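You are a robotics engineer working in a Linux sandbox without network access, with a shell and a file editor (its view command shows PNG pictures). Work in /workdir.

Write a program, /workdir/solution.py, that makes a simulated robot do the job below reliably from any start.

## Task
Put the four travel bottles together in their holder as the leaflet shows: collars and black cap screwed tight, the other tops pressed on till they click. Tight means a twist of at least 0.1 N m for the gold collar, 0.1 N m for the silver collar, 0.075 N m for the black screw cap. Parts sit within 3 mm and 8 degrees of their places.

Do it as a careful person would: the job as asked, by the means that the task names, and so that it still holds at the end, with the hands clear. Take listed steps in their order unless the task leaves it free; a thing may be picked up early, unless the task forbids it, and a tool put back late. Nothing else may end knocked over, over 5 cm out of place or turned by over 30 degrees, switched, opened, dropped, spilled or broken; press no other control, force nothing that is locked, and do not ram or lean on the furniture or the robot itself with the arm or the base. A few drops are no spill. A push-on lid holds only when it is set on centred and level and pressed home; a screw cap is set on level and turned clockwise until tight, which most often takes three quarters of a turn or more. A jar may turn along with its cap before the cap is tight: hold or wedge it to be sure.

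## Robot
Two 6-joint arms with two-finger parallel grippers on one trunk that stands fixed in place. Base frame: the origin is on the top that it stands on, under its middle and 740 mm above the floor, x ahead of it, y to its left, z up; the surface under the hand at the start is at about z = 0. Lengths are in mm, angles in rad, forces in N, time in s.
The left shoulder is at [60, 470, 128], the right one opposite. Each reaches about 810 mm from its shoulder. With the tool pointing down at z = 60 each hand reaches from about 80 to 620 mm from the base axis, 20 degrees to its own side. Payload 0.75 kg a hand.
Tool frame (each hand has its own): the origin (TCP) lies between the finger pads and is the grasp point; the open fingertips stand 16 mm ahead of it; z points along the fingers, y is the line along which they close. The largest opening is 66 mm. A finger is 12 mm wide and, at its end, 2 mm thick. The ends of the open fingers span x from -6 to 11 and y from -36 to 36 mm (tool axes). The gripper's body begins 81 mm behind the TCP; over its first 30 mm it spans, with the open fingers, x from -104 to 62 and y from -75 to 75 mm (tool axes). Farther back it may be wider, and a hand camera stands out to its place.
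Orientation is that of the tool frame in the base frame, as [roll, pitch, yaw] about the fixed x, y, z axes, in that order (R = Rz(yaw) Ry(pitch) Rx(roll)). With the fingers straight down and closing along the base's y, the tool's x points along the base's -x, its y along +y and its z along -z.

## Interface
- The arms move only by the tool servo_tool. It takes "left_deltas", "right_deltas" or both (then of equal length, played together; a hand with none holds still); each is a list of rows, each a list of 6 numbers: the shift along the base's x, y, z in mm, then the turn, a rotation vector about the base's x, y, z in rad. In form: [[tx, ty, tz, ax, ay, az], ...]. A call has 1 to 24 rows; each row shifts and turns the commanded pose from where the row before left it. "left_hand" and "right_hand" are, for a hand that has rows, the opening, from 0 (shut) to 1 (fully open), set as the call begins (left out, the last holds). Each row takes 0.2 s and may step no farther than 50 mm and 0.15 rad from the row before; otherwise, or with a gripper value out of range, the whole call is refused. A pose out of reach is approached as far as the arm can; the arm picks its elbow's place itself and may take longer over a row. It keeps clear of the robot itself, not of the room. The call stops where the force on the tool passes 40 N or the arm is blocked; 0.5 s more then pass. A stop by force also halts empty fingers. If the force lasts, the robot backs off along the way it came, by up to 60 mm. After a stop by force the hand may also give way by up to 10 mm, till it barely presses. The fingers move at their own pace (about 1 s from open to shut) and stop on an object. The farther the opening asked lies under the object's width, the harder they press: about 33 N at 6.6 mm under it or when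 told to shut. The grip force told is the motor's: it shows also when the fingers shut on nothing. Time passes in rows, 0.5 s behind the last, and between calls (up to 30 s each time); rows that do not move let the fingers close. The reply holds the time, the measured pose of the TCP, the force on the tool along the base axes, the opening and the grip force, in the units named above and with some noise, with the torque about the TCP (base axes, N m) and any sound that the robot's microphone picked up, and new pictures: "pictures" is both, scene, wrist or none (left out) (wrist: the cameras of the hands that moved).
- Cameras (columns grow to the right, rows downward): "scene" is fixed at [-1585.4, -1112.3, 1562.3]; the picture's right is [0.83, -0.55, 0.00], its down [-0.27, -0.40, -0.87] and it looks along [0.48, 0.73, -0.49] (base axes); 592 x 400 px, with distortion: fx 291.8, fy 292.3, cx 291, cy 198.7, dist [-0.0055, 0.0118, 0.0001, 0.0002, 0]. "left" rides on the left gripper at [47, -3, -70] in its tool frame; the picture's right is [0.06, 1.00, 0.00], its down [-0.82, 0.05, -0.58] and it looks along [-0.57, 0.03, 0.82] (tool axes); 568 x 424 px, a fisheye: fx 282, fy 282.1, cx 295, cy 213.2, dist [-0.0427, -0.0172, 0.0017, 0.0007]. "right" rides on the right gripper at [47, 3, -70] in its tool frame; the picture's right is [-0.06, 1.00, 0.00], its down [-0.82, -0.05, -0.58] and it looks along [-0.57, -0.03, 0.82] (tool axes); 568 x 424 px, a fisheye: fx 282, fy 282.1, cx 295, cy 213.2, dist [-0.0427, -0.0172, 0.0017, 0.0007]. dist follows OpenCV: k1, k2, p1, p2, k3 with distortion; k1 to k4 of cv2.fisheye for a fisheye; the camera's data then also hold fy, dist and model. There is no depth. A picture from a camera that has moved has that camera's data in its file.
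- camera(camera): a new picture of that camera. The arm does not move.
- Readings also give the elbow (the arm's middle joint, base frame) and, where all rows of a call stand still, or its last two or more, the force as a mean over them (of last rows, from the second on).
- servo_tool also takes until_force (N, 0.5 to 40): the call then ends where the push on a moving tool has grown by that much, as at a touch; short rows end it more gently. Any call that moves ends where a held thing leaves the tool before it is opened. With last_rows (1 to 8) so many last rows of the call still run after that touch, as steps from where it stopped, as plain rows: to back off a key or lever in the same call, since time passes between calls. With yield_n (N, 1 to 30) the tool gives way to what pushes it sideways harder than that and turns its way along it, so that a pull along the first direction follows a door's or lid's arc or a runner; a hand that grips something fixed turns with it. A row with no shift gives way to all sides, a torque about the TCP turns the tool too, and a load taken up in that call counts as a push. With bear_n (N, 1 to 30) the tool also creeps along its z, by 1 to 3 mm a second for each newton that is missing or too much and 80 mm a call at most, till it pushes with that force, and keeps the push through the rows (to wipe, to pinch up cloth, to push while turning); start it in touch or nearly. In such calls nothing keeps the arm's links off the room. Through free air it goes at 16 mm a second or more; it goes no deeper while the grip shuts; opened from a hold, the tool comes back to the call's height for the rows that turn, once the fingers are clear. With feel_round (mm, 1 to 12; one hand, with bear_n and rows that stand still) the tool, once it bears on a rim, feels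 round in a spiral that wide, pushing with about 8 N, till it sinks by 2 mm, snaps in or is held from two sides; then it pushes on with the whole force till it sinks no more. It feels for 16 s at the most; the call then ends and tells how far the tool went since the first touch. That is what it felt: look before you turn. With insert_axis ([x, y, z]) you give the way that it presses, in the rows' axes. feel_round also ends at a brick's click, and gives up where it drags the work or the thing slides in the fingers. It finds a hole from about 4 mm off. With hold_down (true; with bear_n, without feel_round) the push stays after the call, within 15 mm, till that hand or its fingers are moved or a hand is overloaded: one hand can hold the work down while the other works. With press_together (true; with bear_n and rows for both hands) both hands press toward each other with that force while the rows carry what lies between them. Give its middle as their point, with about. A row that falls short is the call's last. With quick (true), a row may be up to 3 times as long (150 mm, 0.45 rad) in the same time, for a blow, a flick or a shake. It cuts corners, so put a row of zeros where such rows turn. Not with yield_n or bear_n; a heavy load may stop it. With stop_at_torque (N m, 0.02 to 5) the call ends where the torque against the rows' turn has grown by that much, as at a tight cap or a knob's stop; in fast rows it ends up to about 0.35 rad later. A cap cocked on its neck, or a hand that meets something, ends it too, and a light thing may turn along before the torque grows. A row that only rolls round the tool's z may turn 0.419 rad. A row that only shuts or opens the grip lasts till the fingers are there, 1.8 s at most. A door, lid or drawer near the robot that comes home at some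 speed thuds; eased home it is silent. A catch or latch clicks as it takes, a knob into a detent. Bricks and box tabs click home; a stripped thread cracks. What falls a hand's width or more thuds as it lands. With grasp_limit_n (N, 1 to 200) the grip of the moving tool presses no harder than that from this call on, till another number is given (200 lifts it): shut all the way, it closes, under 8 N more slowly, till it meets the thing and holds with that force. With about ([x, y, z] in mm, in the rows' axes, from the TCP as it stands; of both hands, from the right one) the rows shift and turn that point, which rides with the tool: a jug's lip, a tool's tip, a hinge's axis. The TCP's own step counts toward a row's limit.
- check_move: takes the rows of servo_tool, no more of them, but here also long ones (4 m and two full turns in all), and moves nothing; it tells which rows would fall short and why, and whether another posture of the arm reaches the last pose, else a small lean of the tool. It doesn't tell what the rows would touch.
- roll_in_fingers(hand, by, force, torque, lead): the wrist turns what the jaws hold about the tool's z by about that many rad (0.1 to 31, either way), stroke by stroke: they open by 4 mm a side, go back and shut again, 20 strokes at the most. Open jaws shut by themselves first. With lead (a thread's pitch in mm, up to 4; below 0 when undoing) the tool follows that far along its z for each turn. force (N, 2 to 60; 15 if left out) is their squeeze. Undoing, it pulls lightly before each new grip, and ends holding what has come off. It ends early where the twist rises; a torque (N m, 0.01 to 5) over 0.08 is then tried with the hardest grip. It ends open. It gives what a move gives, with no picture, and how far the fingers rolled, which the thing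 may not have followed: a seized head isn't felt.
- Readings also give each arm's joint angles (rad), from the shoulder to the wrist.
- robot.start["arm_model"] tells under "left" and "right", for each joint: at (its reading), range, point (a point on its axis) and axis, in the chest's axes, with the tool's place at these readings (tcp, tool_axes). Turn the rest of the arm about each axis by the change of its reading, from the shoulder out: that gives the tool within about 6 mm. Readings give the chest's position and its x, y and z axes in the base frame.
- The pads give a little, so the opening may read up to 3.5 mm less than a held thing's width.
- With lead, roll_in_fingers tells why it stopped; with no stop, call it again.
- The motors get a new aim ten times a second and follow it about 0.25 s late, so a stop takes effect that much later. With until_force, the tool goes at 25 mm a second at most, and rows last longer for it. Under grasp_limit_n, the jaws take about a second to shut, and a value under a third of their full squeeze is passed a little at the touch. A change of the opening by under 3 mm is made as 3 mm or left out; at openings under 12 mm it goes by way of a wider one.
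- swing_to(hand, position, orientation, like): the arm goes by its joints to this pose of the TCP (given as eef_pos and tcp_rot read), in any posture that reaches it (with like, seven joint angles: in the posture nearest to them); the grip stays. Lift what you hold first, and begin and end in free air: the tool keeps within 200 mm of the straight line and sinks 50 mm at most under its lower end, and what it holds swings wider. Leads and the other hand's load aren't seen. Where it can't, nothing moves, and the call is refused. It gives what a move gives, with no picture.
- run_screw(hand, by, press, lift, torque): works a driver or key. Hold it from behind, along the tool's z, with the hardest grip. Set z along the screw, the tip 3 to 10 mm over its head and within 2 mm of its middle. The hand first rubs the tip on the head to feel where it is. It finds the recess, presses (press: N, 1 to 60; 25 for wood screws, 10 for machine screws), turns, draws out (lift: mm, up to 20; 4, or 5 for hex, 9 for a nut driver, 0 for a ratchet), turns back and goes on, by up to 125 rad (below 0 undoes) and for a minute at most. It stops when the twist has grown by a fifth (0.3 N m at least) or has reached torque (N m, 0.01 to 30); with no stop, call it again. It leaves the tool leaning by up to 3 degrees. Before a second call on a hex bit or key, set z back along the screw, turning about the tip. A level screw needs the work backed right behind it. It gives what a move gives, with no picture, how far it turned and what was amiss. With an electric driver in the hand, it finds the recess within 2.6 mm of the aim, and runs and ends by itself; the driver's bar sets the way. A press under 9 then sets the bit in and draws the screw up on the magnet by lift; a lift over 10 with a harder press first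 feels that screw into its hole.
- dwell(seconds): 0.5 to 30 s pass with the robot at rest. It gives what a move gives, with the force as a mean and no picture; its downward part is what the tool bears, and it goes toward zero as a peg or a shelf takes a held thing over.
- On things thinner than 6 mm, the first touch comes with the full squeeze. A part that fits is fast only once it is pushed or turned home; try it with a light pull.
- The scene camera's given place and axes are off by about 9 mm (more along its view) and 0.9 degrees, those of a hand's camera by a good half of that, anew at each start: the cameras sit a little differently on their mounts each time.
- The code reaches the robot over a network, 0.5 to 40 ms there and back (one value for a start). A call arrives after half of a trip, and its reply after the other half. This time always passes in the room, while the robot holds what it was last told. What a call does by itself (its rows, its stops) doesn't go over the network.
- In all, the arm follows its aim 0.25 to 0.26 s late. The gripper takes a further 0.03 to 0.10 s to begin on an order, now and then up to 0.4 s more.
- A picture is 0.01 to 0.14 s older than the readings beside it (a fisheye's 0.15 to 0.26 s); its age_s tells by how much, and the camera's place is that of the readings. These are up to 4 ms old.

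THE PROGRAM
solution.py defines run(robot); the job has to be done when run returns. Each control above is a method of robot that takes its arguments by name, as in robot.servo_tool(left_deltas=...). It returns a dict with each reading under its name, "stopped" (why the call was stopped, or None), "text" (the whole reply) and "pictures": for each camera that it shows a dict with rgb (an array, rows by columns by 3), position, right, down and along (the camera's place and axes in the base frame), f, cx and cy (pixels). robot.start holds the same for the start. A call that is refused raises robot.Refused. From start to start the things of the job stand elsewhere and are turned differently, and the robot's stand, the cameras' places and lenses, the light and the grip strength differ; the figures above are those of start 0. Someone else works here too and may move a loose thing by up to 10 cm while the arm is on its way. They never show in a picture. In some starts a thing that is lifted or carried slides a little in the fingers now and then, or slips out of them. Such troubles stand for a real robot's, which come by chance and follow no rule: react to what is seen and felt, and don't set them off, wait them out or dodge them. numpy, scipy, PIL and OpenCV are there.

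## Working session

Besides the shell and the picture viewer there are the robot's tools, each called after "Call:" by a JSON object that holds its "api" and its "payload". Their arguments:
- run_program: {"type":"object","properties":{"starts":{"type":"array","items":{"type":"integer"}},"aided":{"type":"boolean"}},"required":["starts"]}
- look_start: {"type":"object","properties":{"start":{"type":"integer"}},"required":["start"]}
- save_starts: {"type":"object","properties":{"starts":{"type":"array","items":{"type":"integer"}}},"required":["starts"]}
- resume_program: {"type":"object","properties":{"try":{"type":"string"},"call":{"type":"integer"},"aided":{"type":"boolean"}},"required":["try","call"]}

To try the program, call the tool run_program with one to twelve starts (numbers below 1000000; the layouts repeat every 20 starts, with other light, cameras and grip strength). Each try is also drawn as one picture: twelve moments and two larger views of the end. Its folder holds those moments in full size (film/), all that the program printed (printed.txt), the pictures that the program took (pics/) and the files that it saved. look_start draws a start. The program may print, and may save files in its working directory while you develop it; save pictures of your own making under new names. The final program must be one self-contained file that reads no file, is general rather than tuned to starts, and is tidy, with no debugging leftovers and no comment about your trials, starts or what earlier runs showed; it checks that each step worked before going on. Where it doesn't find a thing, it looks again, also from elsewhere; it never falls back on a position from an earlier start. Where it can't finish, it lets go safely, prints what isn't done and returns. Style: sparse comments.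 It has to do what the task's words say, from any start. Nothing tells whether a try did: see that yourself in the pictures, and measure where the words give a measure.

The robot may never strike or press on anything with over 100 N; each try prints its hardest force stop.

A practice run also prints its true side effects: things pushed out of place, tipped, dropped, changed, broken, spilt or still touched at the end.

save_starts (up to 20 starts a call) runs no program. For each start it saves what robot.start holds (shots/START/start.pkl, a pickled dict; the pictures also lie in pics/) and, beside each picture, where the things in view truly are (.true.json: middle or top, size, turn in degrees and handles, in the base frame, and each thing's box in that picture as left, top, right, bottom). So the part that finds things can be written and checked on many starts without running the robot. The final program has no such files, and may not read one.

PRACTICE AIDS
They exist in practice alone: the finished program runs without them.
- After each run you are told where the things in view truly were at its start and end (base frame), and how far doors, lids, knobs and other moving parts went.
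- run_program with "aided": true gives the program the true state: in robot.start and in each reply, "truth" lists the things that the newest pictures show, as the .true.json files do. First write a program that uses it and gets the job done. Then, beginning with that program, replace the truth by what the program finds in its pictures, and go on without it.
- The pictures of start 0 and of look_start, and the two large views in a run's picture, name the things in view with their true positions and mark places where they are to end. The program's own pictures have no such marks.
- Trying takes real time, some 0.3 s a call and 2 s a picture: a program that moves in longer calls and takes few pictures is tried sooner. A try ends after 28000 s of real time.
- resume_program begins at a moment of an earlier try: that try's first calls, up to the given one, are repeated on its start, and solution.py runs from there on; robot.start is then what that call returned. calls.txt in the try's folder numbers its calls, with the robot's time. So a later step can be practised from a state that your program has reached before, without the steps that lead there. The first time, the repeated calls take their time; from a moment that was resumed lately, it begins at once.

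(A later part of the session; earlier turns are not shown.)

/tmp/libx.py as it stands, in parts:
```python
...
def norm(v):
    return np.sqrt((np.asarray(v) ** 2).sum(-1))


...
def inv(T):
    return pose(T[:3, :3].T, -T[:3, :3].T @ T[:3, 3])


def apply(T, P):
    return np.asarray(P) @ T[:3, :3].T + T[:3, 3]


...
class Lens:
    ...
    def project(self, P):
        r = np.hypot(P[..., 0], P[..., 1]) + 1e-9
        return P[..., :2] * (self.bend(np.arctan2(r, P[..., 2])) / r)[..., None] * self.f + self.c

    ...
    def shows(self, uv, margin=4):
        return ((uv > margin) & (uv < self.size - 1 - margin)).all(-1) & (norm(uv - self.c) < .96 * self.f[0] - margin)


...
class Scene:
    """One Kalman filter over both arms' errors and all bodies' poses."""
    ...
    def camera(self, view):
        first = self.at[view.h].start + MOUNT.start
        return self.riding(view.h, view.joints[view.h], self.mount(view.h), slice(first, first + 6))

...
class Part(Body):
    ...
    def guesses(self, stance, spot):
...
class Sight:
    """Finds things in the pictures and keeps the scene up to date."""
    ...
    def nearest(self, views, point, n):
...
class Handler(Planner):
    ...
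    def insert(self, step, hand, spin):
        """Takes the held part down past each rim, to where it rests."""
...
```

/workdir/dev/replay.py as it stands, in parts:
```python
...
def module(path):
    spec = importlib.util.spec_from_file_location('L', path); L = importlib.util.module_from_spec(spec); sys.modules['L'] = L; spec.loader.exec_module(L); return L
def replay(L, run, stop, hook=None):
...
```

Call:
{"api": "run_program", "payload": {"starts": [359,367,368,369,370,371,373,374,376,379,387,388], "aided": true}}

```text
start 359: the program ran to its end; ended at 983 s after 558 calls; force stops 0; side effects: none; picture: runs/057_start359/film.png
truly, at the start (base frame, mm): spray bottle middle [360.0, 330.0, 37.0], turned -144.0 degrees; dropper bottle middle [274.0, 301.0, 34.0], turned -149.0 degrees; roller bottle middle [504.0, 321.0, 37.0], turned -52.0 degrees; dabber bottle middle [60.0, 95.0, 27.0], turned -126.0 degrees; spray pump middle [300.0, -203.0, 51.0], turned -90.0 degrees; pipette middle [300.0, -248.0, 49.0], turned -90.0 degrees; gold collar middle [469.0, -317.0, 7.0], turned 173.0 degrees; spray head middle [166.0, -291.0, 7.0], turned 137.0 degrees; blue cap middle [179.0, -55.0, 17.0], turned 102.0 degrees; silver collar middle [401.0, -62.0, 7.0], turned -34.0 degrees; roller ball middle [303.0, 48.0, 7.0], turned -29.0 degrees; black screw cap middle [193.0, -162.0, 11.0], turned 147.0 degrees; glass stopper middle [300.0, -338.0, 64.0], turned -90.0 degrees; bottle leaflet middle [556.0, -71.0, 133.0], turned -90.0 degrees; perfume box middle [620.0, -390.0, 63.0], turned -89.0 degrees
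truly, at the end (base frame, mm): spray bottle middle [240.0, 110.0, 45.0], turned -180.0 degrees; dropper bottle middle [240.0, 45.0, 42.0], turned 179.0 degrees; roller bottle middle [240.0, -14.0, 45.0], turned -91.0 degrees; dabber bottle middle [239.0, -71.0, 35.0], turned 0.0 degrees; blue cap middle [240.0, 110.0, 98.0], turned 2.0 degrees; black screw cap middle [240.0, -14.0, 87.0], turned 173.0 degrees; glass stopper middle [239.0, -71.0, 56.0], turned -60.0 degrees; perfume box middle [620.0, -468.0, 63.0], turned -92.0 degrees; perfume box middle [620.0, -546.0, 55.0], turned -88.0 degrees; perfume box middle [620.0, -390.0, 63.0], turned -89.0 degrees

start 367: the program ran to its end; ended at 1019 s after 570 calls; force stops 0; side effects: none; picture: runs/057_start367/film.png
truly, at the start (base frame, mm): spray bottle middle [295.0, 356.0, 37.0], turned 131.0 degrees; dropper bottle middle [353.0, 4.0, 34.0], turned -24.0 degrees; roller bottle middle [179.0, 307.0, 37.0], turned -55.0 degrees; dabber bottle middle [239.0, -101.0, 27.0], turned 12.0 degrees; spray pump middle [350.0, -253.0, 51.0], turned -90.0 degrees; pipette middle [350.0, -298.0, 49.0], turned -90.0 degrees; gold collar middle [225.0, -354.0, 7.0], turned 102.0 degrees; spray head middle [392.0, -303.0, 7.0], turned -63.0 degrees; blue cap middle [387.0, -195.0, 17.0], turned 100.0 degrees; silver collar middle [178.0, -95.0, 7.0], turned 170.0 degrees; red bulb middle [239.0, 102.0, 9.0], turned 158.0 degrees; roller ball middle [406.0, -94.0, 7.0], turned -123.0 degrees; black screw cap middle [239.0, -43.0, 11.0], turned 84.0 degrees; glass stopper middle [350.0, -388.0, 64.0], turned -90.0 degrees; bottle leaflet middle [575.0, 5.0, 133.0], turned -83.0 degrees
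truly, at the end (base frame, mm): spray bottle middle [290.0, 60.0, 45.0], turned 90.0 degrees; dropper bottle middle [290.0, -5.0, 42.0], turned 0.0 degrees; roller bottle middle [290.0, -63.0, 45.0], turned -91.0 degrees; dabber bottle middle [291.0, -120.0, 35.0], turned 0.0 degrees; gold collar middle [290.0, 60.0, 80.0], turned -160.0 degrees; blue cap middle [290.0, 60.0, 98.0], turned 76.0 degrees; silver collar middle [290.0, -5.0, 74.0], turned -27.0 degrees; red bulb middle [290.0, -5.0, 98.0], turned -15.0 degrees; black screw cap middle [290.0, -63.0, 87.0], turned 11.0 degrees; glass stopper middle [291.0, -120.0, 56.0], turned -45.0 degrees

start 368: the program ran to its end; ended at 909 s after 533 calls; force stops 0; side effects: none; picture: runs/057_start368/film.png
truly, at the start (base frame, mm): spray bottle middle [199.0, 188.0, 37.0], turned -68.0 degrees; dropper bottle middle [181.0, 358.0, 34.0], turned -105.0 degrees; roller bottle middle [237.0, 64.0, 37.0], turned -87.0 degrees; dabber bottle middle [376.0, 214.0, 27.0], turned 151.0 degrees; spray pump middle [350.0, -253.0, 51.0], turned -90.0 degrees; pipette middle [350.0, -298.0, 49.0], turned -90.0 degrees; gold collar middle [355.0, 44.0, 7.0], turned 55.0 degrees; spray head middle [220.0, -126.0, 7.0], turned -124.0 degrees; blue cap middle [259.0, -253.0, 17.0], turned 12.0 degrees; silver collar middle [421.0, 311.0, 7.0], turned 65.0 degrees; red bulb middle [317.0, 166.0, 9.0], turned 34.0 degrees; roller ball middle [222.0, -102.0, 7.0], turned 180.0 degrees; black screw cap middle [183.0, -405.0, 11.0], turned 60.0 degrees; glass stopper middle [350.0, -388.0, 64.0], turned -90.0 degrees; bottle leaflet middle [523.0, -36.0, 133.0], turned -91.0 degrees
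truly, at the end (base frame, mm): spray bottle middle [290.0, 60.0, 45.0], turned -90.0 degrees; dropper bottle middle [290.0, -5.0, 42.0], turned -90.0 degrees; roller bottle middle [290.0, -63.0, 45.0], turned -92.0 degrees; dabber bottle middle [290.0, -120.0, 35.0], turned 180.0 degrees; gold collar middle [290.0, 60.0, 80.0], turned -176.0 degrees; blue cap middle [290.0, 60.0, 98.0], turned -179.0 degrees; silver collar middle [290.0, -5.0, 74.0], turned -144.0 degrees; red bulb middle [290.0, -6.0, 98.0], turned 13.0 degrees; black screw cap middle [290.0, -63.0, 87.0], turned 164.0 degrees; glass stopper middle [290.0, -120.0, 56.0], turned -46.0 degrees

start 369: the program ran to its end; ended at 1098 s after 575 calls; force stops 0; side effects: none; picture: runs/057_start369/film.png
truly, at the start (base frame, mm): spray bottle middle [264.0, 329.0, 37.0], turned -110.0 degrees; dropper bottle middle [364.0, 298.0, 34.0], turned -175.0 degrees; roller bottle middle [413.0, 318.0, 37.0], turned 10.0 degrees; dabber bottle middle [342.0, 232.0, 27.0], turned -107.0 degrees; spray pump middle [350.0, -153.0, 51.0], turned -90.0 degrees; pipette middle [350.0, -198.0, 49.0], turned -90.0 degrees; gold collar middle [53.0, -141.0, 7.0], turned 51.0 degrees; spray head middle [107.0, -185.0, 7.0], turned 35.0 degrees; blue cap middle [369.0, 51.0, 17.0], turned -127.0 degrees; silver collar middle [419.0, 130.0, 7.0], turned -37.0 degrees; red bulb middle [212.0, 227.0, 9.0], turned 33.0 degrees; roller ball middle [441.0, 23.0, 7.0], turned -140.0 degrees; black screw cap middle [277.0, -231.0, 11.0], turned -104.0 degrees; glass stopper middle [350.0, -288.0, 64.0], turned -90.0 degrees; bottle leaflet middle [580.0, 50.0, 133.0], turned -94.0 degrees
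truly, at the end (base frame, mm): spray bottle middle [290.0, 160.0, 45.0], turned -89.0 degrees; dropper bottle middle [290.0, 95.0, 42.0], turned 180.0 degrees; roller bottle middle [290.0, 37.0, 45.0], turned -1.0 degrees; dabber bottle middle [290.0, -21.0, 35.0], turned -90.0 degrees; blue cap middle [290.0, 160.0, 98.0], turned -119.0 degrees; silver collar middle [290.0, 95.0, 74.0], turned 125.0 degrees; black screw cap middle [290.0, 37.0, 87.0], turned 141.0 degrees; glass stopper middle [290.0, -21.0, 56.0], turned -59.0 degrees

start 370: the program ran to its end; ended at 950 s after 544 calls; force stops 0; side effects: none; picture: runs/057_start370/film.png
truly, at the start (base frame, mm): spray bottle middle [248.0, 466.0, 37.0], turned 15.0 degrees; dropper bottle middle [328.0, 304.0, 34.0], turned -85.0 degrees; roller bottle middle [333.0, 59.0, 37.0], turned 55.0 degrees; dabber bottle middle [78.0, 49.0, 27.0], turned 57.0 degrees; spray pump middle [300.0, -152.0, 51.0], turned -90.0 degrees; pipette middle [300.0, -197.0, 49.0], turned -90.0 degrees; gold collar middle [123.0, 158.0, 7.0], turned 119.0 degrees; spray head middle [397.0, -124.0, 7.0], turned -132.0 degrees; blue cap middle [384.0, -260.0, 17.0], turned -86.0 degrees; silver collar middle [401.0, 343.0, 7.0], turned -147.0 degrees; red bulb middle [272.0, 274.0, 9.0], turned -144.0 degrees; roller ball middle [315.0, -88.0, 7.0], turned 162.0 degrees; black screw cap middle [138.0, -175.0, 11.0], turned 121.0 degrees; glass stopper middle [300.0, -287.0, 64.0], turned -90.0 degrees; perfume box middle [620.0, -418.0, 63.0], turned -92.0 degrees; perfume box middle [620.0, -496.0, 55.0], turned -88.0 degrees
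truly, at the end (base frame, mm): spray bottle middle [241.0, 160.0, 45.0], turned 0.0 degrees; dropper bottle middle [240.0, 95.0, 42.0], turned -90.0 degrees; roller bottle middle [240.0, 37.0, 45.0], turned -2.0 degrees; dabber bottle middle [241.0, -20.0, 35.0], turned 180.0 degrees; blue cap middle [241.0, 160.0, 98.0], turned -161.0 degrees; silver collar middle [240.0, 95.0, 74.0], turned -16.0 degrees; red bulb middle [241.0, 94.0, 98.0], turned 10.0 degrees; black screw cap middle [240.0, 37.0, 87.0], turned -158.0 degrees; glass stopper middle [241.0, -20.0, 56.0], turned -45.0 degrees; perfume box middle [620.0, -496.0, 55.0], turned -88.0 degrees; perfume box middle [620.0, -418.0, 63.0], turned -92.0 degrees; perfume box middle [620.0, -340.0, 63.0], turned -89.0 degrees

start 371: the program ran to its end; ended at 1020 s after 592 calls; force stops 0; side effects: none; picture: runs/057_start371/film.png
truly, at the start (base frame, mm): spray bottle middle [231.0, 231.0, 37.0], turned 109.0 degrees; dropper bottle middle [83.0, 89.0, 34.0], turned 32.0 degrees; roller bottle middle [472.0, 44.0, 37.0], turned 58.0 degrees; dabber bottle middle [325.0, 447.0, 27.0], turned 22.0 degrees; spray pump middle [350.0, -203.0, 51.0], turned -90.0 degrees; pipette middle [350.0, -248.0, 49.0], turned -90.0 degrees; gold collar middle [186.0, -67.0, 7.0], turned 95.0 degrees; spray head middle [299.0, -326.0, 7.0], turned -137.0 degrees; blue cap middle [421.0, -102.0, 17.0], turned -173.0 degrees; silver collar middle [342.0, -38.0, 7.0], turned 165.0 degrees; red bulb middle [342.0, 45.0, 9.0], turned 143.0 degrees; roller ball middle [458.0, -197.0, 7.0], turned -122.0 degrees; black screw cap middle [172.0, -261.0, 11.0], turned -123.0 degrees; glass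 stopper middle [350.0, -338.0, 64.0], turned -90.0 degrees; bottle leaflet middle [602.0, 22.0, 133.0], turned -91.0 degrees
truly, at the end (base frame, mm): spray bottle middle [290.0, 110.0, 45.0], turned 90.0 degrees; dropper bottle middle [290.0, 45.0, 42.0], turned -90.0 degrees; roller bottle middle [290.0, -13.0, 45.0], turned -2.0 degrees; dabber bottle middle [290.0, -70.0, 35.0], turned -1.0 degrees; blue cap middle [290.0, 110.0, 98.0], turned 43.0 degrees; silver collar middle [290.0, 45.0, 74.0], turned -157.0 degrees; red bulb middle [290.0, 44.0, 98.0], turned 154.0 degrees; black screw cap middle [290.0, -13.0, 87.0], turned -55.0 degrees; glass stopper middle [290.0, -70.0, 56.0], turned -61.0 degrees

start 373: the program ran to its end; ended at 919 s after 524 calls; force stops 0; side effects: none; picture: runs/057_start373/film.png
truly, at the start (base frame, mm): spray bottle middle [376.0, 277.0, 37.0], turned 96.0 degrees; dropper bottle middle [434.0, 254.0, 34.0], turned 47.0 degrees; roller bottle middle [99.0, 130.0, 37.0], turned 81.0 degrees; dabber bottle middle [319.0, 218.0, 27.0], turned -146.0 degrees; spray pump middle [350.0, -203.0, 51.0], turned -90.0 degrees; pipette middle [350.0, -248.0, 49.0], turned -90.0 degrees; gold collar middle [476.0, -310.0, 7.0], turned -95.0 degrees; spray head middle [226.0, -337.0, 7.0], turned 128.0 degrees; blue cap middle [104.0, 7.0, 17.0], turned 113.0 degrees; silver collar middle [352.0, 31.0, 7.0], turned 141.0 degrees; red bulb middle [159.0, 31.0, 9.0], turned 84.0 degrees; roller ball middle [399.0, -94.0, 7.0], turned -92.0 degrees; black screw cap middle [361.0, -40.0, 11.0], turned 120.0 degrees; glass stopper middle [350.0, -338.0, 64.0], turned -90.0 degrees; bottle leaflet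 middle [563.0, 3.0, 133.0], turned -92.0 degrees
truly, at the end (base frame, mm): spray bottle middle [290.0, 109.0, 45.0], turned 90.0 degrees; dropper bottle middle [290.0, 45.0, 42.0], turned 0.0 degrees; roller bottle middle [290.0, -13.0, 45.0], turned 89.0 degrees; dabber bottle middle [290.0, -71.0, 35.0], turned 180.0 degrees; blue cap middle [290.0, 109.0, 98.0], turned -149.0 degrees; silver collar middle [290.0, 45.0, 74.0], turned -101.0 degrees; black screw cap middle [290.0, -13.0, 87.0], turned -65.0 degrees; glass stopper middle [290.0, -71.0, 56.0], turned -45.0 degrees

start 374: the program ran to its end; ended at 950 s after 544 calls; force stops 0; side effects: none; picture: runs/057_start374/film.png
truly, at the start (base frame, mm): spray bottle middle [267.0, 322.0, 37.0], turned -32.0 degrees; dropper bottle middle [208.0, 148.0, 34.0], turned 59.0 degrees; roller bottle middle [396.0, -71.0, 37.0], turned 175.0 degrees; dabber bottle middle [352.0, 63.0, 27.0], turned -130.0 degrees; spray pump middle [350.0, -253.0, 51.0], turned -90.0 degrees; pipette middle [350.0, -298.0, 49.0], turned -90.0 degrees; gold collar middle [255.0, -439.0, 7.0], turned 122.0 degrees; spray head middle [354.0, -69.0, 7.0], turned 146.0 degrees; blue cap middle [297.0, -291.0, 17.0], turned -118.0 degrees; silver collar middle [312.0, 201.0, 7.0], turned -179.0 degrees; red bulb middle [358.0, 305.0, 9.0], turned -157.0 degrees; roller ball middle [163.0, -169.0, 7.0], turned -148.0 degrees; black screw cap middle [201.0, -94.0, 11.0], turned 76.0 degrees; glass stopper middle [350.0, -388.0, 64.0], turned -90.0 degrees; bottle leaflet middle [599.0, -30.0, 133.0], turned -90.0 degrees
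truly, at the end (base frame, mm): spray bottle middle [290.0, 60.0, 45.0], turned -90.0 degrees; dropper bottle middle [290.0, -5.0, 42.0], turned 90.0 degrees; roller bottle middle [290.0, -63.0, 45.0], turned 179.0 degrees; dabber bottle middle [290.0, -120.0, 35.0], turned -90.0 degrees; blue cap middle [290.0, 60.0, 98.0], turned -117.0 degrees; silver collar middle [290.0, -5.0, 74.0], turned -16.0 degrees; black screw cap middle [290.0, -63.0, 87.0], turned -15.0 degrees; glass stopper middle [290.0, -120.0, 56.0], turned -29.0 degrees

start 376: the program ran to its end; ended at 878 s after 522 calls; force stops 0; side effects: none; picture: runs/057_start376/film.png
truly, at the start (base frame, mm): spray bottle middle [268.0, 239.0, 37.0], turned -104.0 degrees; dropper bottle middle [208.0, -10.0, 34.0], turned -152.0 degrees; roller bottle middle [254.0, 63.0, 37.0], turned -173.0 degrees; dabber bottle middle [406.0, 99.0, 27.0], turned -62.0 degrees; spray pump middle [350.0, -353.0, 51.0], turned -90.0 degrees; pipette middle [350.0, -398.0, 49.0], turned -90.0 degrees; gold collar middle [147.0, -103.0, 7.0], turned 171.0 degrees; spray head middle [215.0, -497.0, 7.0], turned 103.0 degrees; blue cap middle [200.0, -271.0, 17.0], turned 180.0 degrees; silver collar middle [233.0, 156.0, 7.0], turned 17.0 degrees; red bulb middle [401.0, -55.0, 9.0], turned -106.0 degrees; roller ball middle [262.0, -370.0, 7.0], turned 94.0 degrees; black screw cap middle [380.0, -2.0, 11.0], turned -62.0 degrees; glass stopper middle [350.0, -488.0, 64.0], turned -90.0 degrees; bottle leaflet middle [605.0, -50.0, 133.0], turned -91.0 degrees
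truly, at the end (base frame, mm): spray bottle middle [290.0, -40.0, 45.0], turned -90.0 degrees; dropper bottle middle [290.0, -105.0, 42.0], turned 179.0 degrees; roller bottle middle [290.0, -163.0, 45.0], turned 179.0 degrees; dabber bottle middle [290.0, -220.0, 35.0], turned 179.0 degrees; spray pump middle [290.0, -41.0, 63.0], turned -43.0 degrees; gold collar middle [290.0, -40.0, 80.0], turned -29.0 degrees; spray head middle [290.0, -41.0, 105.0], turned 164.0 degrees; blue cap middle [290.0, -40.0, 98.0], turned -163.0 degrees; silver collar middle [290.0, -105.0, 74.0], turned 54.0 degrees; red bulb middle [290.0, -106.0, 98.0], turned 165.0 degrees; black screw cap middle [290.0, -163.0, 87.0], turned -27.0 degrees; glass stopper middle [290.0, -220.0, 56.0], turned -30.0 degrees

start 379: the program ran to its end; ended at 965 s after 531 calls; force stops 0; side effects: none; picture: runs/057_start379/film.png
truly, at the start (base frame, mm): spray bottle middle [360.0, 330.0, 37.0], turned -144.0 degrees; dropper bottle middle [274.0, 301.0, 34.0], turned -149.0 degrees; roller bottle middle [504.0, 321.0, 37.0], turned -52.0 degrees; dabber bottle middle [60.0, 95.0, 27.0], turned -126.0 degrees; spray pump middle [300.0, -203.0, 51.0], turned -90.0 degrees; pipette middle [300.0, -248.0, 49.0], turned -90.0 degrees; gold collar middle [469.0, -317.0, 7.0], turned 173.0 degrees; spray head middle [166.0, -291.0, 7.0], turned 137.0 degrees; blue cap middle [179.0, -55.0, 17.0], turned 102.0 degrees; silver collar middle [401.0, -62.0, 7.0], turned -34.0 degrees; red bulb middle [51.0, 254.0, 9.0], turned 44.0 degrees; roller ball middle [303.0, 48.0, 7.0], turned -29.0 degrees; black screw cap middle [193.0, -162.0, 11.0], turned 147.0 degrees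; glass stopper middle [300.0, -338.0, 64.0], turned -90.0 degrees; bottle leaflet middle [556.0, -71.0, 133.0], turned -90.0 degrees; perfume box middle [620.0, -390.0, 63.0], turned -89.0 degrees
truly, at the end (base frame, mm): spray bottle middle [241.0, 109.0, 45.0], turned 180.0 degrees; dropper bottle middle [240.0, 45.0, 42.0], turned 179.0 degrees; roller bottle middle [240.0, -13.0, 45.0], turned -91.0 degrees; dabber bottle middle [240.0, -71.0, 35.0], turned -1.0 degrees; blue cap middle [241.0, 109.0, 98.0], turned 2.0 degrees; silver collar middle [240.0, 45.0, 74.0], turned 171.0 degrees; black screw cap middle [240.0, -13.0, 87.0], turned -31.0 degrees; glass stopper middle [240.0, -71.0, 56.0], turned -46.0 degrees; perfume box middle [620.0, -468.0, 63.0], turned -92.0 degrees; perfume box middle [620.0, -546.0, 55.0], turned -88.0 degrees; perfume box middle [620.0, -390.0, 63.0], turned -89.0 degrees

start 387: the program ran to its end; ended at 1057 s after 577 calls; force stops 0; side effects: none; picture: runs/057_start387/film.png
truly, at the start (base frame, mm): spray bottle middle [295.0, 356.0, 37.0], turned 131.0 degrees; dropper bottle middle [353.0, 4.0, 34.0], turned -24.0 degrees; roller bottle middle [179.0, 307.0, 37.0], turned -55.0 degrees; dabber bottle middle [239.0, -101.0, 27.0], turned 12.0 degrees; spray pump middle [350.0, -253.0, 51.0], turned -90.0 degrees; pipette middle [350.0, -298.0, 49.0], turned -90.0 degrees; gold collar middle [225.0, -354.0, 7.0], turned 102.0 degrees; spray head middle [392.0, -303.0, 7.0], turned -63.0 degrees; blue cap middle [387.0, -195.0, 17.0], turned 100.0 degrees; silver collar middle [178.0, -95.0, 7.0], turned 170.0 degrees; red bulb middle [239.0, 102.0, 9.0], turned 158.0 degrees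; roller ball middle [406.0, -94.0, 7.0], turned -123.0 degrees; black screw cap middle [239.0, -43.0, 11.0], turned 84.0 degrees; glass stopper middle [350.0, -388.0, 64.0], turned -90.0 degrees; bottle leaflet middle [575.0, 5.0, 133.0], turned -83.0 degrees; perfume box middle [670.0, -440.0, 63.0], turned -89.0 degrees
truly, at the end (base frame, mm): spray bottle middle [290.0, 60.0, 45.0], turned 90.0 degrees; dropper bottle middle [289.0, -5.0, 42.0], turned 0.0 degrees; roller bottle middle [290.0, -63.0, 45.0], turned -91.0 degrees; dabber bottle middle [290.0, -120.0, 35.0], turned 0.0 degrees; blue cap middle [290.0, 60.0, 98.0], turned 70.0 degrees; silver collar middle [289.0, -5.0, 74.0], turned -27.0 degrees; red bulb middle [289.0, -4.0, 98.0], turned 44.0 degrees; black screw cap middle [290.0, -63.0, 87.0], turned -11.0 degrees; glass stopper middle [290.0, -120.0, 56.0], turned -61.0 degrees

start 388: the program ran to its end; ended at 903 s after 518 calls; force stops 0; side effects: none; picture: runs/057_start388/film.png
truly, at the start (base frame, mm): spray bottle middle [199.0, 188.0, 37.0], turned -68.0 degrees; dropper bottle middle [181.0, 358.0, 34.0], turned -105.0 degrees; roller bottle middle [237.0, 64.0, 37.0], turned -87.0 degrees; dabber bottle middle [376.0, 214.0, 27.0], turned 151.0 degrees; spray pump middle [350.0, -253.0, 51.0], turned -90.0 degrees; pipette middle [350.0, -298.0, 49.0], turned -90.0 degrees; gold collar middle [355.0, 44.0, 7.0], turned 55.0 degrees; spray head middle [220.0, -126.0, 7.0], turned -124.0 degrees; blue cap middle [259.0, -253.0, 17.0], turned 12.0 degrees; silver collar middle [421.0, 311.0, 7.0], turned 65.0 degrees; red bulb middle [317.0, 166.0, 9.0], turned 34.0 degrees; roller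 ball middle [222.0, -102.0, 7.0], turned 180.0 degrees; black screw cap middle [183.0, -405.0, 11.0], turned 60.0 degrees; glass stopper middle [350.0, -388.0, 64.0], turned -90.0 degrees; bottle leaflet middle [523.0, -36.0, 133.0], turned -91.0 degrees
truly, at the end (base frame, mm): spray bottle middle [290.0, 60.0, 45.0], turned -90.0 degrees; dropper bottle middle [290.0, -5.0, 42.0], turned -90.0 degrees; roller bottle middle [290.0, -63.0, 45.0], turned -92.0 degrees; dabber bottle middle [290.0, -120.0, 35.0], turned 180.0 degrees; gold collar middle [290.0, 60.0, 80.0], turned -51.0 degrees; blue cap middle [290.0, 60.0, 98.0], turned 179.0 degrees; silver collar middle [290.0, -5.0, 74.0], turned -141.0 degrees; red bulb middle [289.0, -5.0, 98.0], turned 2.0 degrees; black screw cap middle [290.0, -63.0, 87.0], turned 150.0 degrees; glass stopper middle [290.0, -120.0, 56.0], turned -47.0 degrees
```

```bash
cd /workdir; python dev/verdict.py 057
```

```text
057_start359 DONE snaps 5 worst [1.  0.5 0. ] {} ['10.1', '10.5', '10.0'] [] []
057_start367 DONE snaps 5 worst [0. 1. 1.] {} ['10.1', '10.0', '10.3'] [] []
057_start368 DONE snaps 5 worst [1.  0.5 1. ] {} ['10.1', '10.6', '9.4'] [] []
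057_start369 DONE snaps 5 worst [1.  0.5 1. ] {} ['10.1', '9.8', '9.8'] [] ["Trouble('not found')"]
057_start370 DONE snaps 5 worst [1.4 0.5 1. ] {} ['10.3', '10.1', '9.8'] [] []
057_start371 DONE snaps 5 worst [1.4 0.5 1. ] {} ['10.2', '10.3', '10.2'] [] []
057_start373 DONE snaps 5 worst [0.  0.5 1. ] {} ['10.1', '10.2', '9.9'] [] ["Lost('not where it was')"]
057_start374 DONE snaps 5 worst [1.  0.5 2. ] {} ['10.3', '10.0', '10.3'] [] []
057_start376 DONE snaps 5 worst [1. 1. 1.] {} ['10.3', '10.1', '10.1'] [] []
057_start379 DONE snaps 5 worst [1.  0.5 1. ] {} ['10.3', '10.3', '10.4'] [] []
057_start387 DONE snaps 5 worst [1. 1. 0.] {} ['10.1', '10.0', '9.9'] [] ["Lost('not where it was')"]
057_start388 DONE snaps 5 worst [1. 1. 0.] {} ['10.1', '10.5', '9.1'] [] []
```

```bash
cd /workdir; grep -n "TROUBLE" -B12 -A10 runs/057_start369/out.txt | cut -c1-200; head -30 runs/057_start369/out.txt | cut -c1-200
```

```text
22-[154 378s]     in hand off [ 1.1 -0.1  2.6] 1deg [285 41 z88 tilt0] (290 36 z89 yaw-35 tilt1)
23-[156 380s]   press False F[4 4 1] M[0.05 0.14 0.04] op 12.0 32N
24-[159 384s]   left  [ 0.1 -0.   1.9] (290 37 z75 yaw-37 tilt0) (290 37 z8 yaw0 tilt0)
25-[159 384s] roller ball click [285 41 z76 tilt0] (290 37 z75 yaw-37 tilt0)
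26-   TEXT 167 heard: snap
27-[167 401s]   press True F[ 2 -4 23] M[-0.12  0.   -0.05] op 5.8 2N
28-[169 403s]   left FAST [-0.1  0.  -0.1] (290 37 z74 yaw-39 tilt0) (290 37 z8 yaw0 tilt0)
29-[169 403s] glass stopper take right 0 [347 -282 z28 tilt0] (350 -288 z28 yaw-90 tilt0)
30-   TEXT 192 heard: snap
31-[192 440s]   press True F[-2 -5 15] M[ 0.22 -0.16 -0.04] op 16.4 32N
32-[195 445s]   left FAST [ 0.   0.1 -0.3] (290 -21 z20 yaw-59 tilt0) (290 -21 z8 yaw-90 tilt0)
33-[219 526s]   NOT found gold collar 0.54 False (53 -141 z0 yaw51 tilt0)
34:[219 526s] TROUBLE Trouble('not found') F[1 2 4] M[-0.09  0.06 -0.12] op 65.2 0N
35-[221 554s]   found gold collar 0.85 [48 -137 z-0 tilt0] (53 -141 z0 yaw51 tilt0)
36-[221 554s] gold collar take left -30 [48 -137 z-0 tilt0] (53 -141 z0 yaw51 tilt0)
37-[239 593s]   left  [0.1 0.2 4.7] (289 159 z77 yaw-11 tilt0) (289 159 z8 yaw-90 tilt0)
38-[239 593s] gold collar take left 0 [283 164 z78 tilt1] (289 159 z77 yaw-11 tilt0)
39-[272 630s]   stroke False 29 5.8rad med 0.15 max 0.18 [0.14 0.16 0.16 0.15 0.16] F[ 0 -2  6] M[0.04 0.01 0.16] op 26.0 33N
40-[275 634s]   left  [0.4 0.3 2.2] (290 160 z75 yaw38 tilt0) (290 160 z8 yaw-92 tilt0)
41-[275 634s] gold collar take left 0 [283 165 z75 tilt2] (290 160 z75 yaw38 tilt0)
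42-[303 670s]   stroke True 51 10.1rad med 0.14 max 0.18 [0.16 0.15 0.12 0.43 0.47] F[-1  0 -1] M[-0.08 -0.1  -0.12] op 26.0 31N
43-[306 674s]   left FAST [ 0.   0.4 -0.1] (290 160 z73 yaw167 tilt0) (290 160 z8 yaw-90 tilt0)
44-[306 674s] silver collar take left 0 [413 136 z-0 tilt0] (419 130 z0 yaw-37 tilt0)
[50 158s]   NOT found gold collar 0.35 False (53 -141 z0 yaw51 tilt0)
[50 158s] stock [284.  75.] True 94 95 93 95 92 35 91 94 84 91 87 91 89 89
[50 158s] BAD STOCK gold collar (53 -141 z0 yaw51 tilt0)
[50 158s] spray bottle take left 0 [257 333 z-0 tilt0] (264 329 z0 yaw-110 tilt0)
[63 188s]   left  [-0.4 -0.2 -0. ] (290 160 z8 yaw-91 tilt0) None
[63 188s] dropper bottle take left 0 [357 304 z-0 tilt0] (364 298 z0 yaw-175 tilt0)
[76 212s]   left  [-0.3 -0.3 -0. ] (290 95 z8 yaw180 tilt0) None
[76 212s] roller bottle take left 0 [406 324 z-0 tilt0] (413 318 z0 yaw10 tilt0)
[89 236s]   left  [ 0.  -0.6 -0. ] (290 37 z8 yaw0 tilt0) None
[89 236s] dabber bottle take left 0 [336 237 z-0 tilt0] (342 232 z0 yaw-107 tilt0)
[101 259s]   left  [-0.  -0.3 -0. ] (290 -20 z8 yaw-90 tilt0) None
[101 259s] spray pump take left -45 [346 -148 z9 tilt0] (350 -153 z8 yaw-90 tilt0)
[125 305s]   left  [ 0.4 -0.1  1. ] (290 161 z20 yaw61 tilt0) (290 160 z8 yaw-91 tilt0)
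[125 305s] pipette take right -30 [346 -192 z13 tilt0] (350 -198 z12 yaw-90 tilt0)
[133 328s]     unseen pipette (288 93 z84 yaw30 tilt1)
[134 329s]     unseen pipette (289 93 z74 yaw30 tilt1)
[140 339s]   left  [ 0.2 -0.2  0.4] (291 94 z18 yaw30 tilt0) (290 95 z8 yaw180 tilt0)
[140 339s]   end? [-0.74 -0.67  0.  ]
[143 351s]   end: [-0.75 -0.66  0.  ]
[143 351s] roller ball take right -60 [436 29 z7 tilt90] (441 23 z0 yaw-140 tilt90)
[153 376s]     in hand off [ 1.3 -0.1  2.3] 1deg [285 41 z101 tilt0] (290 36 z102 yaw-35 tilt1)
[154 378s]     in hand off [ 1.1 -0.1  2.6] 1deg [285 41 z88 tilt0] (290 36 z89 yaw-35 tilt1)
[156 380s]   press False F[4 4 1] M[0.05 0.14 0.04] op 12.0 32N
[159 384s]   left  [ 0.1 -0.   1.9] (290 37 z75 yaw-37 tilt0) (290 37 z8 yaw0 tilt0)
[159 384s] roller ball click [285 41 z76 tilt0] (290 37 z75 yaw-37 tilt0)
   TEXT 167 heard: snap
[167 401s]   press True F[ 2 -4 23] M[-0.12  0.   -0.05] op 5.8 2N
[169 403s]   left FAST [-0.1  0.  -0.1] (290 37 z74 yaw-39 tilt0) (290 37 z8 yaw0 tilt0)
[169 403s] glass stopper take right 0 [347 -282 z28 tilt0] (350 -288 z28 yaw-90 tilt0)
   TEXT 192 heard: snap
```

```bash
cd /workdir; cat src/h_desk.py; sed -n 165,292p src/d_sight.py; cat src/d_search.py; cat dev/show.py
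```

```text
# ---------------------------------------------------------------- looking round with both hands

# Tool stations for the right hand (mirrored for the left): x, y, z, heading, tilt.
NEAR = [(250, -110, 230, 25, 0), (300, -20, 210, 55, 15), (170, -60, 200, 0, 20), (140, -240, 220, 20, -12),
        (260, -380, 220, 0, -5)]
OUTER = [(400, -430, 220, -15, 0), (470, -300, 220, 0, 10), (400, -130, 220, 10, 0), (270, -350, 220, 60, -15),
         (110, -290, 240, -10, -15), (50, -230, 220, -50, -15)]
CHANGES = (0, 0, 0, 0, 0), (25, -30, 30, 25, 0), (-15, -20, -25, -20, 5), (0, 0, 50, 0, 0)
PARKED = (250, -480, 260, 0, 0)


def station(h, x, y, z, heading, tilt):
    return ik(h, pose(tool_axes(SIDE[h] * heading * DEG, tilt * DEG), [x, SIDE[h] * y, z]))


def strain(q):
    """How awkward a posture is."""
    wrist = .25 * q[3] ** 2 + ramp(q[4], .7, .15) + .04 * q[5] ** 2
    return wrist + ramp(q[2], .75, .45) + 3 * ramp(slack(q), .25, 0) ** 2 + 10 * ramp(base_gap(q), 30, -10)


class Desk:
    """Both hands. Only one works at a time, while the other is parked."""

    def __init__(self, robot):
        self.link = Link(robot)
        self.sight = Sight(self.link)
        self.scene, self.parts = self.sight.scene, self.sight.parts
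        self.room = Room(self.scene)
        self.hands = {h: Hand(self.link, h, self.sight, self.room) for h in HANDS}
        self.active = 'left'

    def use(self, h):
        if h != self.active:
            self.hands[self.active].travel(station(self.active, *PARKED), STROKE)
            self.active = h
        return self.hands[h]

    def survey(self, stations, change=0):
        """A picture from each station with each hand, drawn back where the station has no room."""
        views = []
        for h in (OTHER[self.active], self.active):
            hand = self.use(h)
            for x, *rest in np.add(stations, CHANGES[change % len(CHANGES)]):
                postures = [station(h, x - back, *rest) for back in (0, 40, 80, 120)]
                q = next((q for q in postures if slack(q) > 0 and hand.gap_at(q, STROKE) > 5), None)
                if q is not None:
                    hand.travel(q, STROKE, look=True)
                    views.append(hand.view())
        return views

    def look_at(self, point, headings, distance=130., slopes=(35, 50, 20)):
        """Takes a camera that far from the point, looking along one of the headings; None if neither can get there."""
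        best = 9., None, None
        for h, heading, (k, slope), aside in itertools.product(HANDS, headings, enumerate(slopes), (0, -20, 20)):
            hand, sightline = self.hands[h], tool_axes(heading, slope * DEG)[:, 2]
            R = tool_axes(heading + aside * DEG, (slope - 25) * DEG)
            tool = pose(R, point - distance * sightline - R @ self.scene.mount(h)[:3, 3])
            q = ik(h, tool)
            if slack(q) > .05 and base_gap(q) > 20:
                cost = strain(q) + hand.qualms(q) + .4 * k + .015 * abs(aside) + .7 * (h != self.active)
                q = self.scene.joints_for(h, tool) if cost < best[0] else None
                if q is not None and hand.gap_at(q, STROKE) > 12:
                    best = cost, h, q
        if best[1]:
            hand = self.use(best[1])
            hand.travel(best[2], STROKE, look=True)
            return hand.view()
            return False
        scene.put(holder, pose(p=[*spot, 0]), spread((50, 50, 0), (0, 0, 5)))
        for h in HANDS:
            self.find_mount(h, [view for view in views if view.h == h][:3])
        prior = scene.P.copy()
        for view, fit, _ in found:
            soft = np.linalg.inv(np.eye(6) + fit.information @ spread(1, 1.5))
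            fit.information, fit.pull = soft @ fit.information, soft @ fit.pull
            scene.absorb(view, holder, fit)
        for _ in range(2):
            fits = [(view, scene.fit(view, view.image(), holder, spread(1, .3))) for view in views]
            scene.P = prior.copy()
            for view, fit in fits:
                if fit.quality > .6 and fit.count > 60:
                    scene.absorb(view, holder, fit)
        return True

    def sketch(self, body, views):
        """Places a fixture roughly, from its plan view."""
        body.T = None
        score, T, _ = Search(self.scene, views).fixture(body)
        if score > .3:
            self.scene.put(body, T, spread(0, 0))
        return body.T is not None

    def find_rack(self, views):
        scene, rack, starts = self.scene, self.rack, []
        if not self.sketch(rack, views):
            return False
        rough, memo, views = rack.T, scene.memo(), self.nearest(views, rack.T[:3, 3], 8)
        for along in range(-48, 49, 12):
            scene.put(rack, rough @ pose(p=(0, along, 0)), spread((4, 4, 0), (0, 0, 2)))
            starts.append(scene.memo())
        if len(views) > 1 and self.track_best(rack, views, starts) > .6:
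            return True
        scene.restore(memo)
        return False

    def nearest(self, views, point, n):
        ranked = []
        for view in views:
            P = apply(inv(self.scene.camera(view)[0]), point)
            hidden = any(crossings(shape, T, P[None], 2.)[0] < .6 for shape, T in self.scene.others(view))
            if view.lens.shows(view.lens.project(P), 15) and not hidden:
                ranked.append((norm(P) / unit(P)[2] ** .5, view))
        return [view for _, view in sorted(ranked, key=lambda r: r[0])[:n]]

    def try_poses(self, part, views, guesses):
        """How well the part fits in the best of these poses at one spot, and the scene as it would then be."""
        scene, memo, ranked = self.scene, self.scene.memo(), []
        views, best = self.nearest(views, apply(guesses[0][0], part.shape.centre), 4), (0., None)
        images = [view.image() for view in views]
        for T, noise in guesses if views else ():
            scene.put(part, T, noise)
            fit = scene.fit(views[0], images[0], part)
            ranked.append((fit.count and fit.quality + .3 * fit.filled - .002 * fit.surprise, T, noise))
        for _, T, noise in sorted(ranked, key=lambda r: -r[0])[:3]:
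            scene.restore(memo)
            scene.put(part, T, noise)
            fits = [self.track(view, part, image, least=.4) for view, image in zip(views, images)]
            score = sum(f.count ** .5 * f.quality * ramp(f.filled, .2, .6) * math.exp(-f.surprise / 100)
                        for f in fits if f.count) / (1 + sum(f.count ** .5 for f in fits))
            if score > best[0]:
                best = score, scene.memo()
        scene.restore(memo)
        return best

    def is_there(self, part, views):
        """Whether a loose part still shows where it was."""
        return self.try_poses(part, views, [(part.T, part.doubt(part.T, (2, 2, .2), (.2, .2, 4)))])[0] > .6

    def hung(self, part, hole):
        T = pose(self.rack.T[:3, :3], hole - HANGS[part.name] * UP)
        return [(T, part.doubt(T, (2, 2, .5), (1, 1, 0)))]

    def hole_for(self, part, views):
        """The hanging parts look much alike, so all that are sought share out the rack's free holes together."""
        sought = [self.parts[name] for name in HANGS if self.parts[name].T is None]
        free = [hole for hole in apply(self.rack.T, [(0, y, RACK.high[2]) for y in HOLES])
                if all(norm((other.middle - hole)[:2]) > 15 for other in self.borne_by(self.rack))]
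        scores = [[self.try_poses(other, views, self.hung(other, hole))[0] for hole in free] for other in sought]
        return free[linear_sum_assignment(scores, maximize=True)[1][sought.index(part)]]

    def may_lie_at(self, spots, level):
        """Which of the spots are on the open table or, for a raised level, on the holder."""
        points = np.c_[spots, np.full(len(spots), 15)]
        if level:
            return HOLDER.distance(apply(inv(self.holder.T), points)) < 2
        clear = (spots[:, 0] > TABLE_EDGE) & (spots[:, 0] < self.holder.T[0, 3] + BACKGROUND.low[0])
        for h in HANDS:
            clear &= norm(spots - shoulder(h)[:2]) > 135
        return clear & (self.leaflet.T is None or LEAFLET.distance(apply(inv(self.leaflet.T), points)) > 15)

    def candidates(self, part, search, stances):
        """Groups of poses to try, each with what the part would stand on, and how unlikely that is."""
        levels = [(0, search)]
        if part.name in HANGS:
            yield self.hung(part, self.hole_for(part, search.views)), self.rack, 0
        if part.home:
            T, base = part.home
            yield [(T, part.doubt(T, (1, 1, 2), (1, 1, 0)))], base, 0
            tipped = [T @ pose(rz(yaw * DEG) @ ry(50 * DEG), -2 * UP) for yaw in range(0, 360, 30)]
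            yield [(T, part.doubt(T, 2, 10)) for T in tipped], None, .04
            levels.append((HOLDER.high[2], Search(self.scene, search.views, self.holder)))
        for stance, (level, search) in itertools.product(stances, levels):
            z = level + apply(part.resting(stance, (0, 0), 0), part.shape.centre)[2]
            spots, strengths = search.spots(part, z)
            possible = np.nonzero(self.may_lie_at(spots, level))[0]
            for k in possible[:2 if level or stance in LEANING else 12 if stance == part.usual else 6]:
                if strengths[k] > .35 * strengths[possible[0]]:
                    guesses = [(shifted(T, level * UP), doubt) for T, doubt in part.guesses(stance, spots[k])]
                    yield guesses, None, .12 * (stance == INVERTED) + .08 * (stance in LEANING)

    def find(self, part, search, stances, least):
        """Puts the part where it fits best, if that is good enough; else notes that spot as worth a closer look."""
        best = .4, 0., None, None
        for guesses, on, penalty in self.candidates(part, search, stances):
            score, memo = self.try_poses(part, search.views, guesses)
            if score - penalty > best[0]:
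                best, part.hint = (score - penalty, score, memo, on), apply(guesses[0][0], part.shape.centre)
            if best[0] > .85:
                break
        _, score, memo, on = best
        if score > least - .08 * part.square:
            self.scene.restore(memo)
            part.on = on
            search.exclude(part)
        return part.T is not None
# ---------------------------------------------------------------- finding things

CELL, TABLE_EDGE = 3., -25.
GRID = np.dstack(np.meshgrid(np.arange(-45, 720, CELL), np.arange(-600, 600, CELL), indexing='ij')).astype(np.float32)


def main_look(shape):
    return LOOK_NAMES[int(np.median(shape.edges[:, 14]))]


class Search:
    """Lays the views over one another on a level plane, leaving out what known things but `support` cover."""

    def __init__(self, scene, views, support=None):
        self.scene, self.views = scene, views
        self.cameras = [scene.camera(view)[0] for view in views]
        self.rays = {view.h: view.lens.rays(3) for view in views}
        self.free = []
        for view, camera in zip(views, self.cameras):
            self.free.append(np.ones(self.rays[view.h].shape[:2], np.uint8))
            for shape, T in scene.others(view, support) + [(shape, inv(camera) @ T) for shape, T in STANDING]:
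                self.cover(len(self.free) - 1, shape, T)

    def cover(self, i, shape, T):
        rays = self.rays[self.views[i].h]
        self.free[i] &= np.isinf(crossings(shape, T, rays.reshape(-1, 3), 3.)).reshape(rays.shape[:2])

    def exclude(self, body):
        for i, camera in enumerate(self.cameras):
            self.cover(i, body.shape, inv(camera) @ body.T)

    def layers(self, z):
        for view, camera, free in zip(self.views, self.cameras, self.free):
            into = inv(camera).astype(np.float32)
            P = GRID @ into[:3, :2].T + (into[:3, 2] * np.float32(z) + into[:3, 3])
            uv = view.lens.project(P)
            weight = view.lens.shows(uv) * sample(free, uv / 3, cv2.INTER_NEAREST) * (norm(P) / 300) ** -3
            yield to_hsv(sample(view.rgb, uv) / view.grey), weight

    def evidence(self, z, look, rule=None):
        """How much each cell looks like `look`, and how well it is seen."""
        total, seen = 0, 0
        for hsv, weight in self.layers(z):
            like = likeness(hsv, LOOKS[look])
            if rule:
                like = like * rule(hsv[..., 2], like * weight)
            total, seen = total + like * weight, seen + weight
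        return total / (seen + .02), seen / (seen + .05)

    def fixture(self, body, scales=(1.,)):
        """The best match of the body's plan view: score, pose, scale."""
        z, look, rectangles = PLANS[body.name]
        like, seen = self.evidence(z, look, brightest if look == 'wood' else lambda v, _: ramp(v, 1.05, 1.2))
        field, best = ((2 * like - 1) * seen).astype(np.float32), (-np.inf,)
        x, y = np.meshgrid(np.arange(-70, 71, CELL), np.arange(-240, 241, CELL), indexing='ij')
        for yaw in np.arange(-10, 11, 2) * DEG:
            for scale in scales:
                u, v = (x * math.cos(yaw) + y * math.sin(yaw)) / scale, (y * math.cos(yaw) - x * math.sin(yaw)) / scale
                plan = np.zeros(x.shape, np.float32)
                for cx, cy, hx, hy, weight in rectangles:
                    plan[(abs(u - cx) < hx) & (abs(v - cy) < hy)] = weight
                score = cv2.filter2D(field, -1, plan / abs(plan).sum(), borderType=cv2.BORDER_CONSTANT)
                if score.max() > best[0]:
                    spot = GRID[np.unravel_index(score.argmax(), score.shape)]
                    best = score.max(), pose(rz(yaw), [*spot, 0]), scale
        return best

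    def spots(self, part, z):
        """Places that look like the part, the likeliest first, and how strongly they do."""
        look = main_look(part.shape)
        rules = {'white': lambda v, _: ramp(against_ground(v), 1.03, 1.12),
                 'silver': lambda v, _: ramp(abs(against_ground(v) - 1), .1, .25)}
        like = self.evidence(z, look, rules.get(look))[0].astype(np.float32)
        near, far = (cv2.GaussianBlur(like, (0, 0), k * part.width / CELL) for k in (.3, 1.))
        score = near - far
        peaks = (score == cv2.dilate(score, np.ones((7, 7)))) & (score > .06)
        order = np.argsort(-score[peaks])
        return GRID[peaks][order], score[peaks][order]


def brightest(v, weight):
    strong = weight > .1 * weight.max()
    return ramp(v / np.percentile(v[strong], 80), .65, .8) if strong.any() else 0


def against_ground(v):
    return v * 128 / np.maximum(cv2.medianBlur(np.clip(v * 128, 0, 255).astype(np.uint8), 19), 1)
"""show.py run idx,idx,... size cols [names] [pad]: overlays of the noted state"""
import sys; sys.path.insert(0,'/workdir/dev')
from rp import *
ims=[]
for run,ids in zip(sys.argv[1].split('+'),sys.argv[2].split('+')):
    sg,V,tr=load2(run); sc=sg.scene; byi={(v.idx,v.h):v for v in V}; LL=looks(run); B={b.name:b for b in sc.bodies}
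    for i in map(int,ids.split(',')):
        L=[L for L in LL if L[0]==i]; v=[v for v in V if v.idx>=i][0]; i=v.idx; L=[L for L in LL if L[0]==i]
        if not L: ims.append(zoom(dict(rgb=v.rgb),(150,90,410,350),int(sys.argv[3])/260,.8,grid=0)); continue
        L=L[-1]; set_state(sc,L); names=(sys.argv[5] if len(sys.argv)>5 and sys.argv[5] else L[2]).split(',')
        ims.append(draw(sc,byi[L[0],L[1]],[B[n] for n in names if n in B],box=int(sys.argv[3]),pad=int(sys.argv[6]) if len(sys.argv)>6 else 25,gamma=.8))
tile(ims,'/tmp/o.png',int(sys.argv[4]))
```

```bash
cd /workdir; cat > /tmp/k3.py <<'E'
import sys; sys.path.insert(0,'/workdir/dev')
from at import *
import glob, cv2
src='\n\n'.join(open(f).read() for f in sorted(glob.glob('/tmp/src_057/*.py'))); open('/tmp/libx.py','w').write(src)
L=module('/tmp/libx.py'); run='057_start369'; tp=[]; V=[]
f0=L.Scene.view
def view(s,h,p):
    v=f0(s,h,p); V.append((tp[0].n,v)); return v
L.Scene.view=view
t0=L.Sight.try_poses
def tr(s,part,views,guesses):
    r=t0(s,part,views,guesses); c=guesses[0][0][:3,3]
    if part.name=='gold collar' and (np.hypot(c[0]-48,c[1]+137)<25 or r[0]>.4): print(tp[0].n,len(views),c.round(),'%.2f'%guesses[0][0][2,2],'%.2f'%r[0],[[n for n,v in V if v is w][0] for w in s.nearest(views,c+[0,0,7],4)])
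    return r
L.Sight.try_poses=tr
job=replay(L,run,222,tp.append); sc=job.scene; ims=[]
for n,v in V:
    P=L.apply(L.inv(sc.camera(v)[0]),np.array([48,-137,7.])); uv=v.lens.project(P)
    if P[2]>0 and v.lens.shows(uv,5):
        u,w=uv.astype(int); im=cv2.copyMakeBorder(np.asarray(v.rgb).astype(np.uint8),50,50,50,50,0)[w:w+100,u:u+100]; im=cv2.resize(im,(220,220),interpolation=cv2.INTER_CUBIC)
        cv2.putText(im,'%d %s %d'%(n,v.h[0],np.linalg.norm(P)),(3,14),0,.5,(255,255,0),1); ims.append(im)
while len(ims)%5: ims.append(ims[0]*0)
cv2.imwrite('/tmp/o.png',np.vstack([np.hstack(ims[i:i+5]) for i in range(0,len(ims),5)])[...,::-1])
E
cd /tmp/w/start260; python /tmp/k3.py
```

```text
26 22 [  54. -141.    0.] 1.00 0.24 [19, 5, 18]
50 44 [  51. -141.    0.] 1.00 0.26 [19, 5, 38, 18]
50 44 [  47. -144.   16.] -0.26 0.35 [19, 5, 38, 18]
50 44 [  51. -141.   14.] -1.00 0.14 [19, 5, 38, 18]
50 44 [  51. -141.    0.] 1.00 0.26 [19, 5, 38, 18]
50 44 [  47. -144.   16.] -0.26 0.35 [19, 5, 38, 18]
50 44 [  51. -141.   14.] -1.00 0.14 [19, 5, 38, 18]
217 20 [  51. -141.    0.] 1.00 0.35 [217, 210, 216, 215]
217 20 [  44. -144.   16.] -0.26 0.45 [217, 210, 216, 215]
217 20 [  51. -141.   14.] -1.00 0.29 [217, 210, 216, 215]
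217 20 [  49. -144.    6.] 0.94 0.45 [217, 210, 216, 215]
217 20 [  46. -144.   12.] 0.71 0.43 [217, 210, 216, 215]
217 20 [  45. -144.   15.] 0.34 0.42 [217, 210, 216, 215]
217 20 [  45. -144.   17.] -0.34 0.50 [217, 210, 216, 215]
219 2 [  51. -138.    0.] 1.00 0.68 [218, 219]
219 2 [  41. -138.   16.] -0.26 0.33 [218, 219]
219 2 [  51. -138.   14.] -1.00 0.51 [218, 219]
219 2 [  46. -138.    6.] 0.94 0.68 [218, 219]
219 2 [  43. -138.   12.] 0.71 0.61 [218, 219]
219 2 [  42. -138.   15.] 0.34 0.38 [218, 219]
219 2 [  42. -138.   17.] -0.34 0.58 [218, 219]
219 22 [  51. -138.    0.] 1.00 0.50 [218, 219, 217, 210]
219 22 [  44. -141.   16.] -0.26 0.41 [218, 219, 217, 210]
219 22 [  51. -138.   14.] -1.00 0.39 [218, 219, 217, 210]
219 22 [  49. -141.    6.] 0.94 0.51 [218, 219, 217, 210]
219 22 [  43. -141.   12.] 0.71 0.47 [218, 219, 217, 210]
219 22 [  42. -141.   15.] 0.34 0.40 [218, 219, 217, 210]
219 22 [  45. -141.   17.] -0.34 0.54 [218, 219, 217, 210]
219 22 [  51. -138.    0.] 1.00 0.50 [218, 219, 217, 210]
219 22 [  44. -141.   16.] -0.26 0.41 [218, 219, 217, 210]
219 22 [  51. -138.   14.] -1.00 0.39 [218, 219, 217, 210]
219 22 [  49. -141.    6.] 0.94 0.51 [218, 219, 217, 210]
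219 22 [  43. -141.   12.] 0.71 0.47 [218, 219, 217, 210]
219 22 [  42. -141.   15.] 0.34 0.40 [218, 219, 217, 210]
219 22 [  45. -141.   17.] -0.34 0.54 [218, 219, 217, 210]
221 1 [  45. -138.    0.] 1.00 0.85 [221]
```

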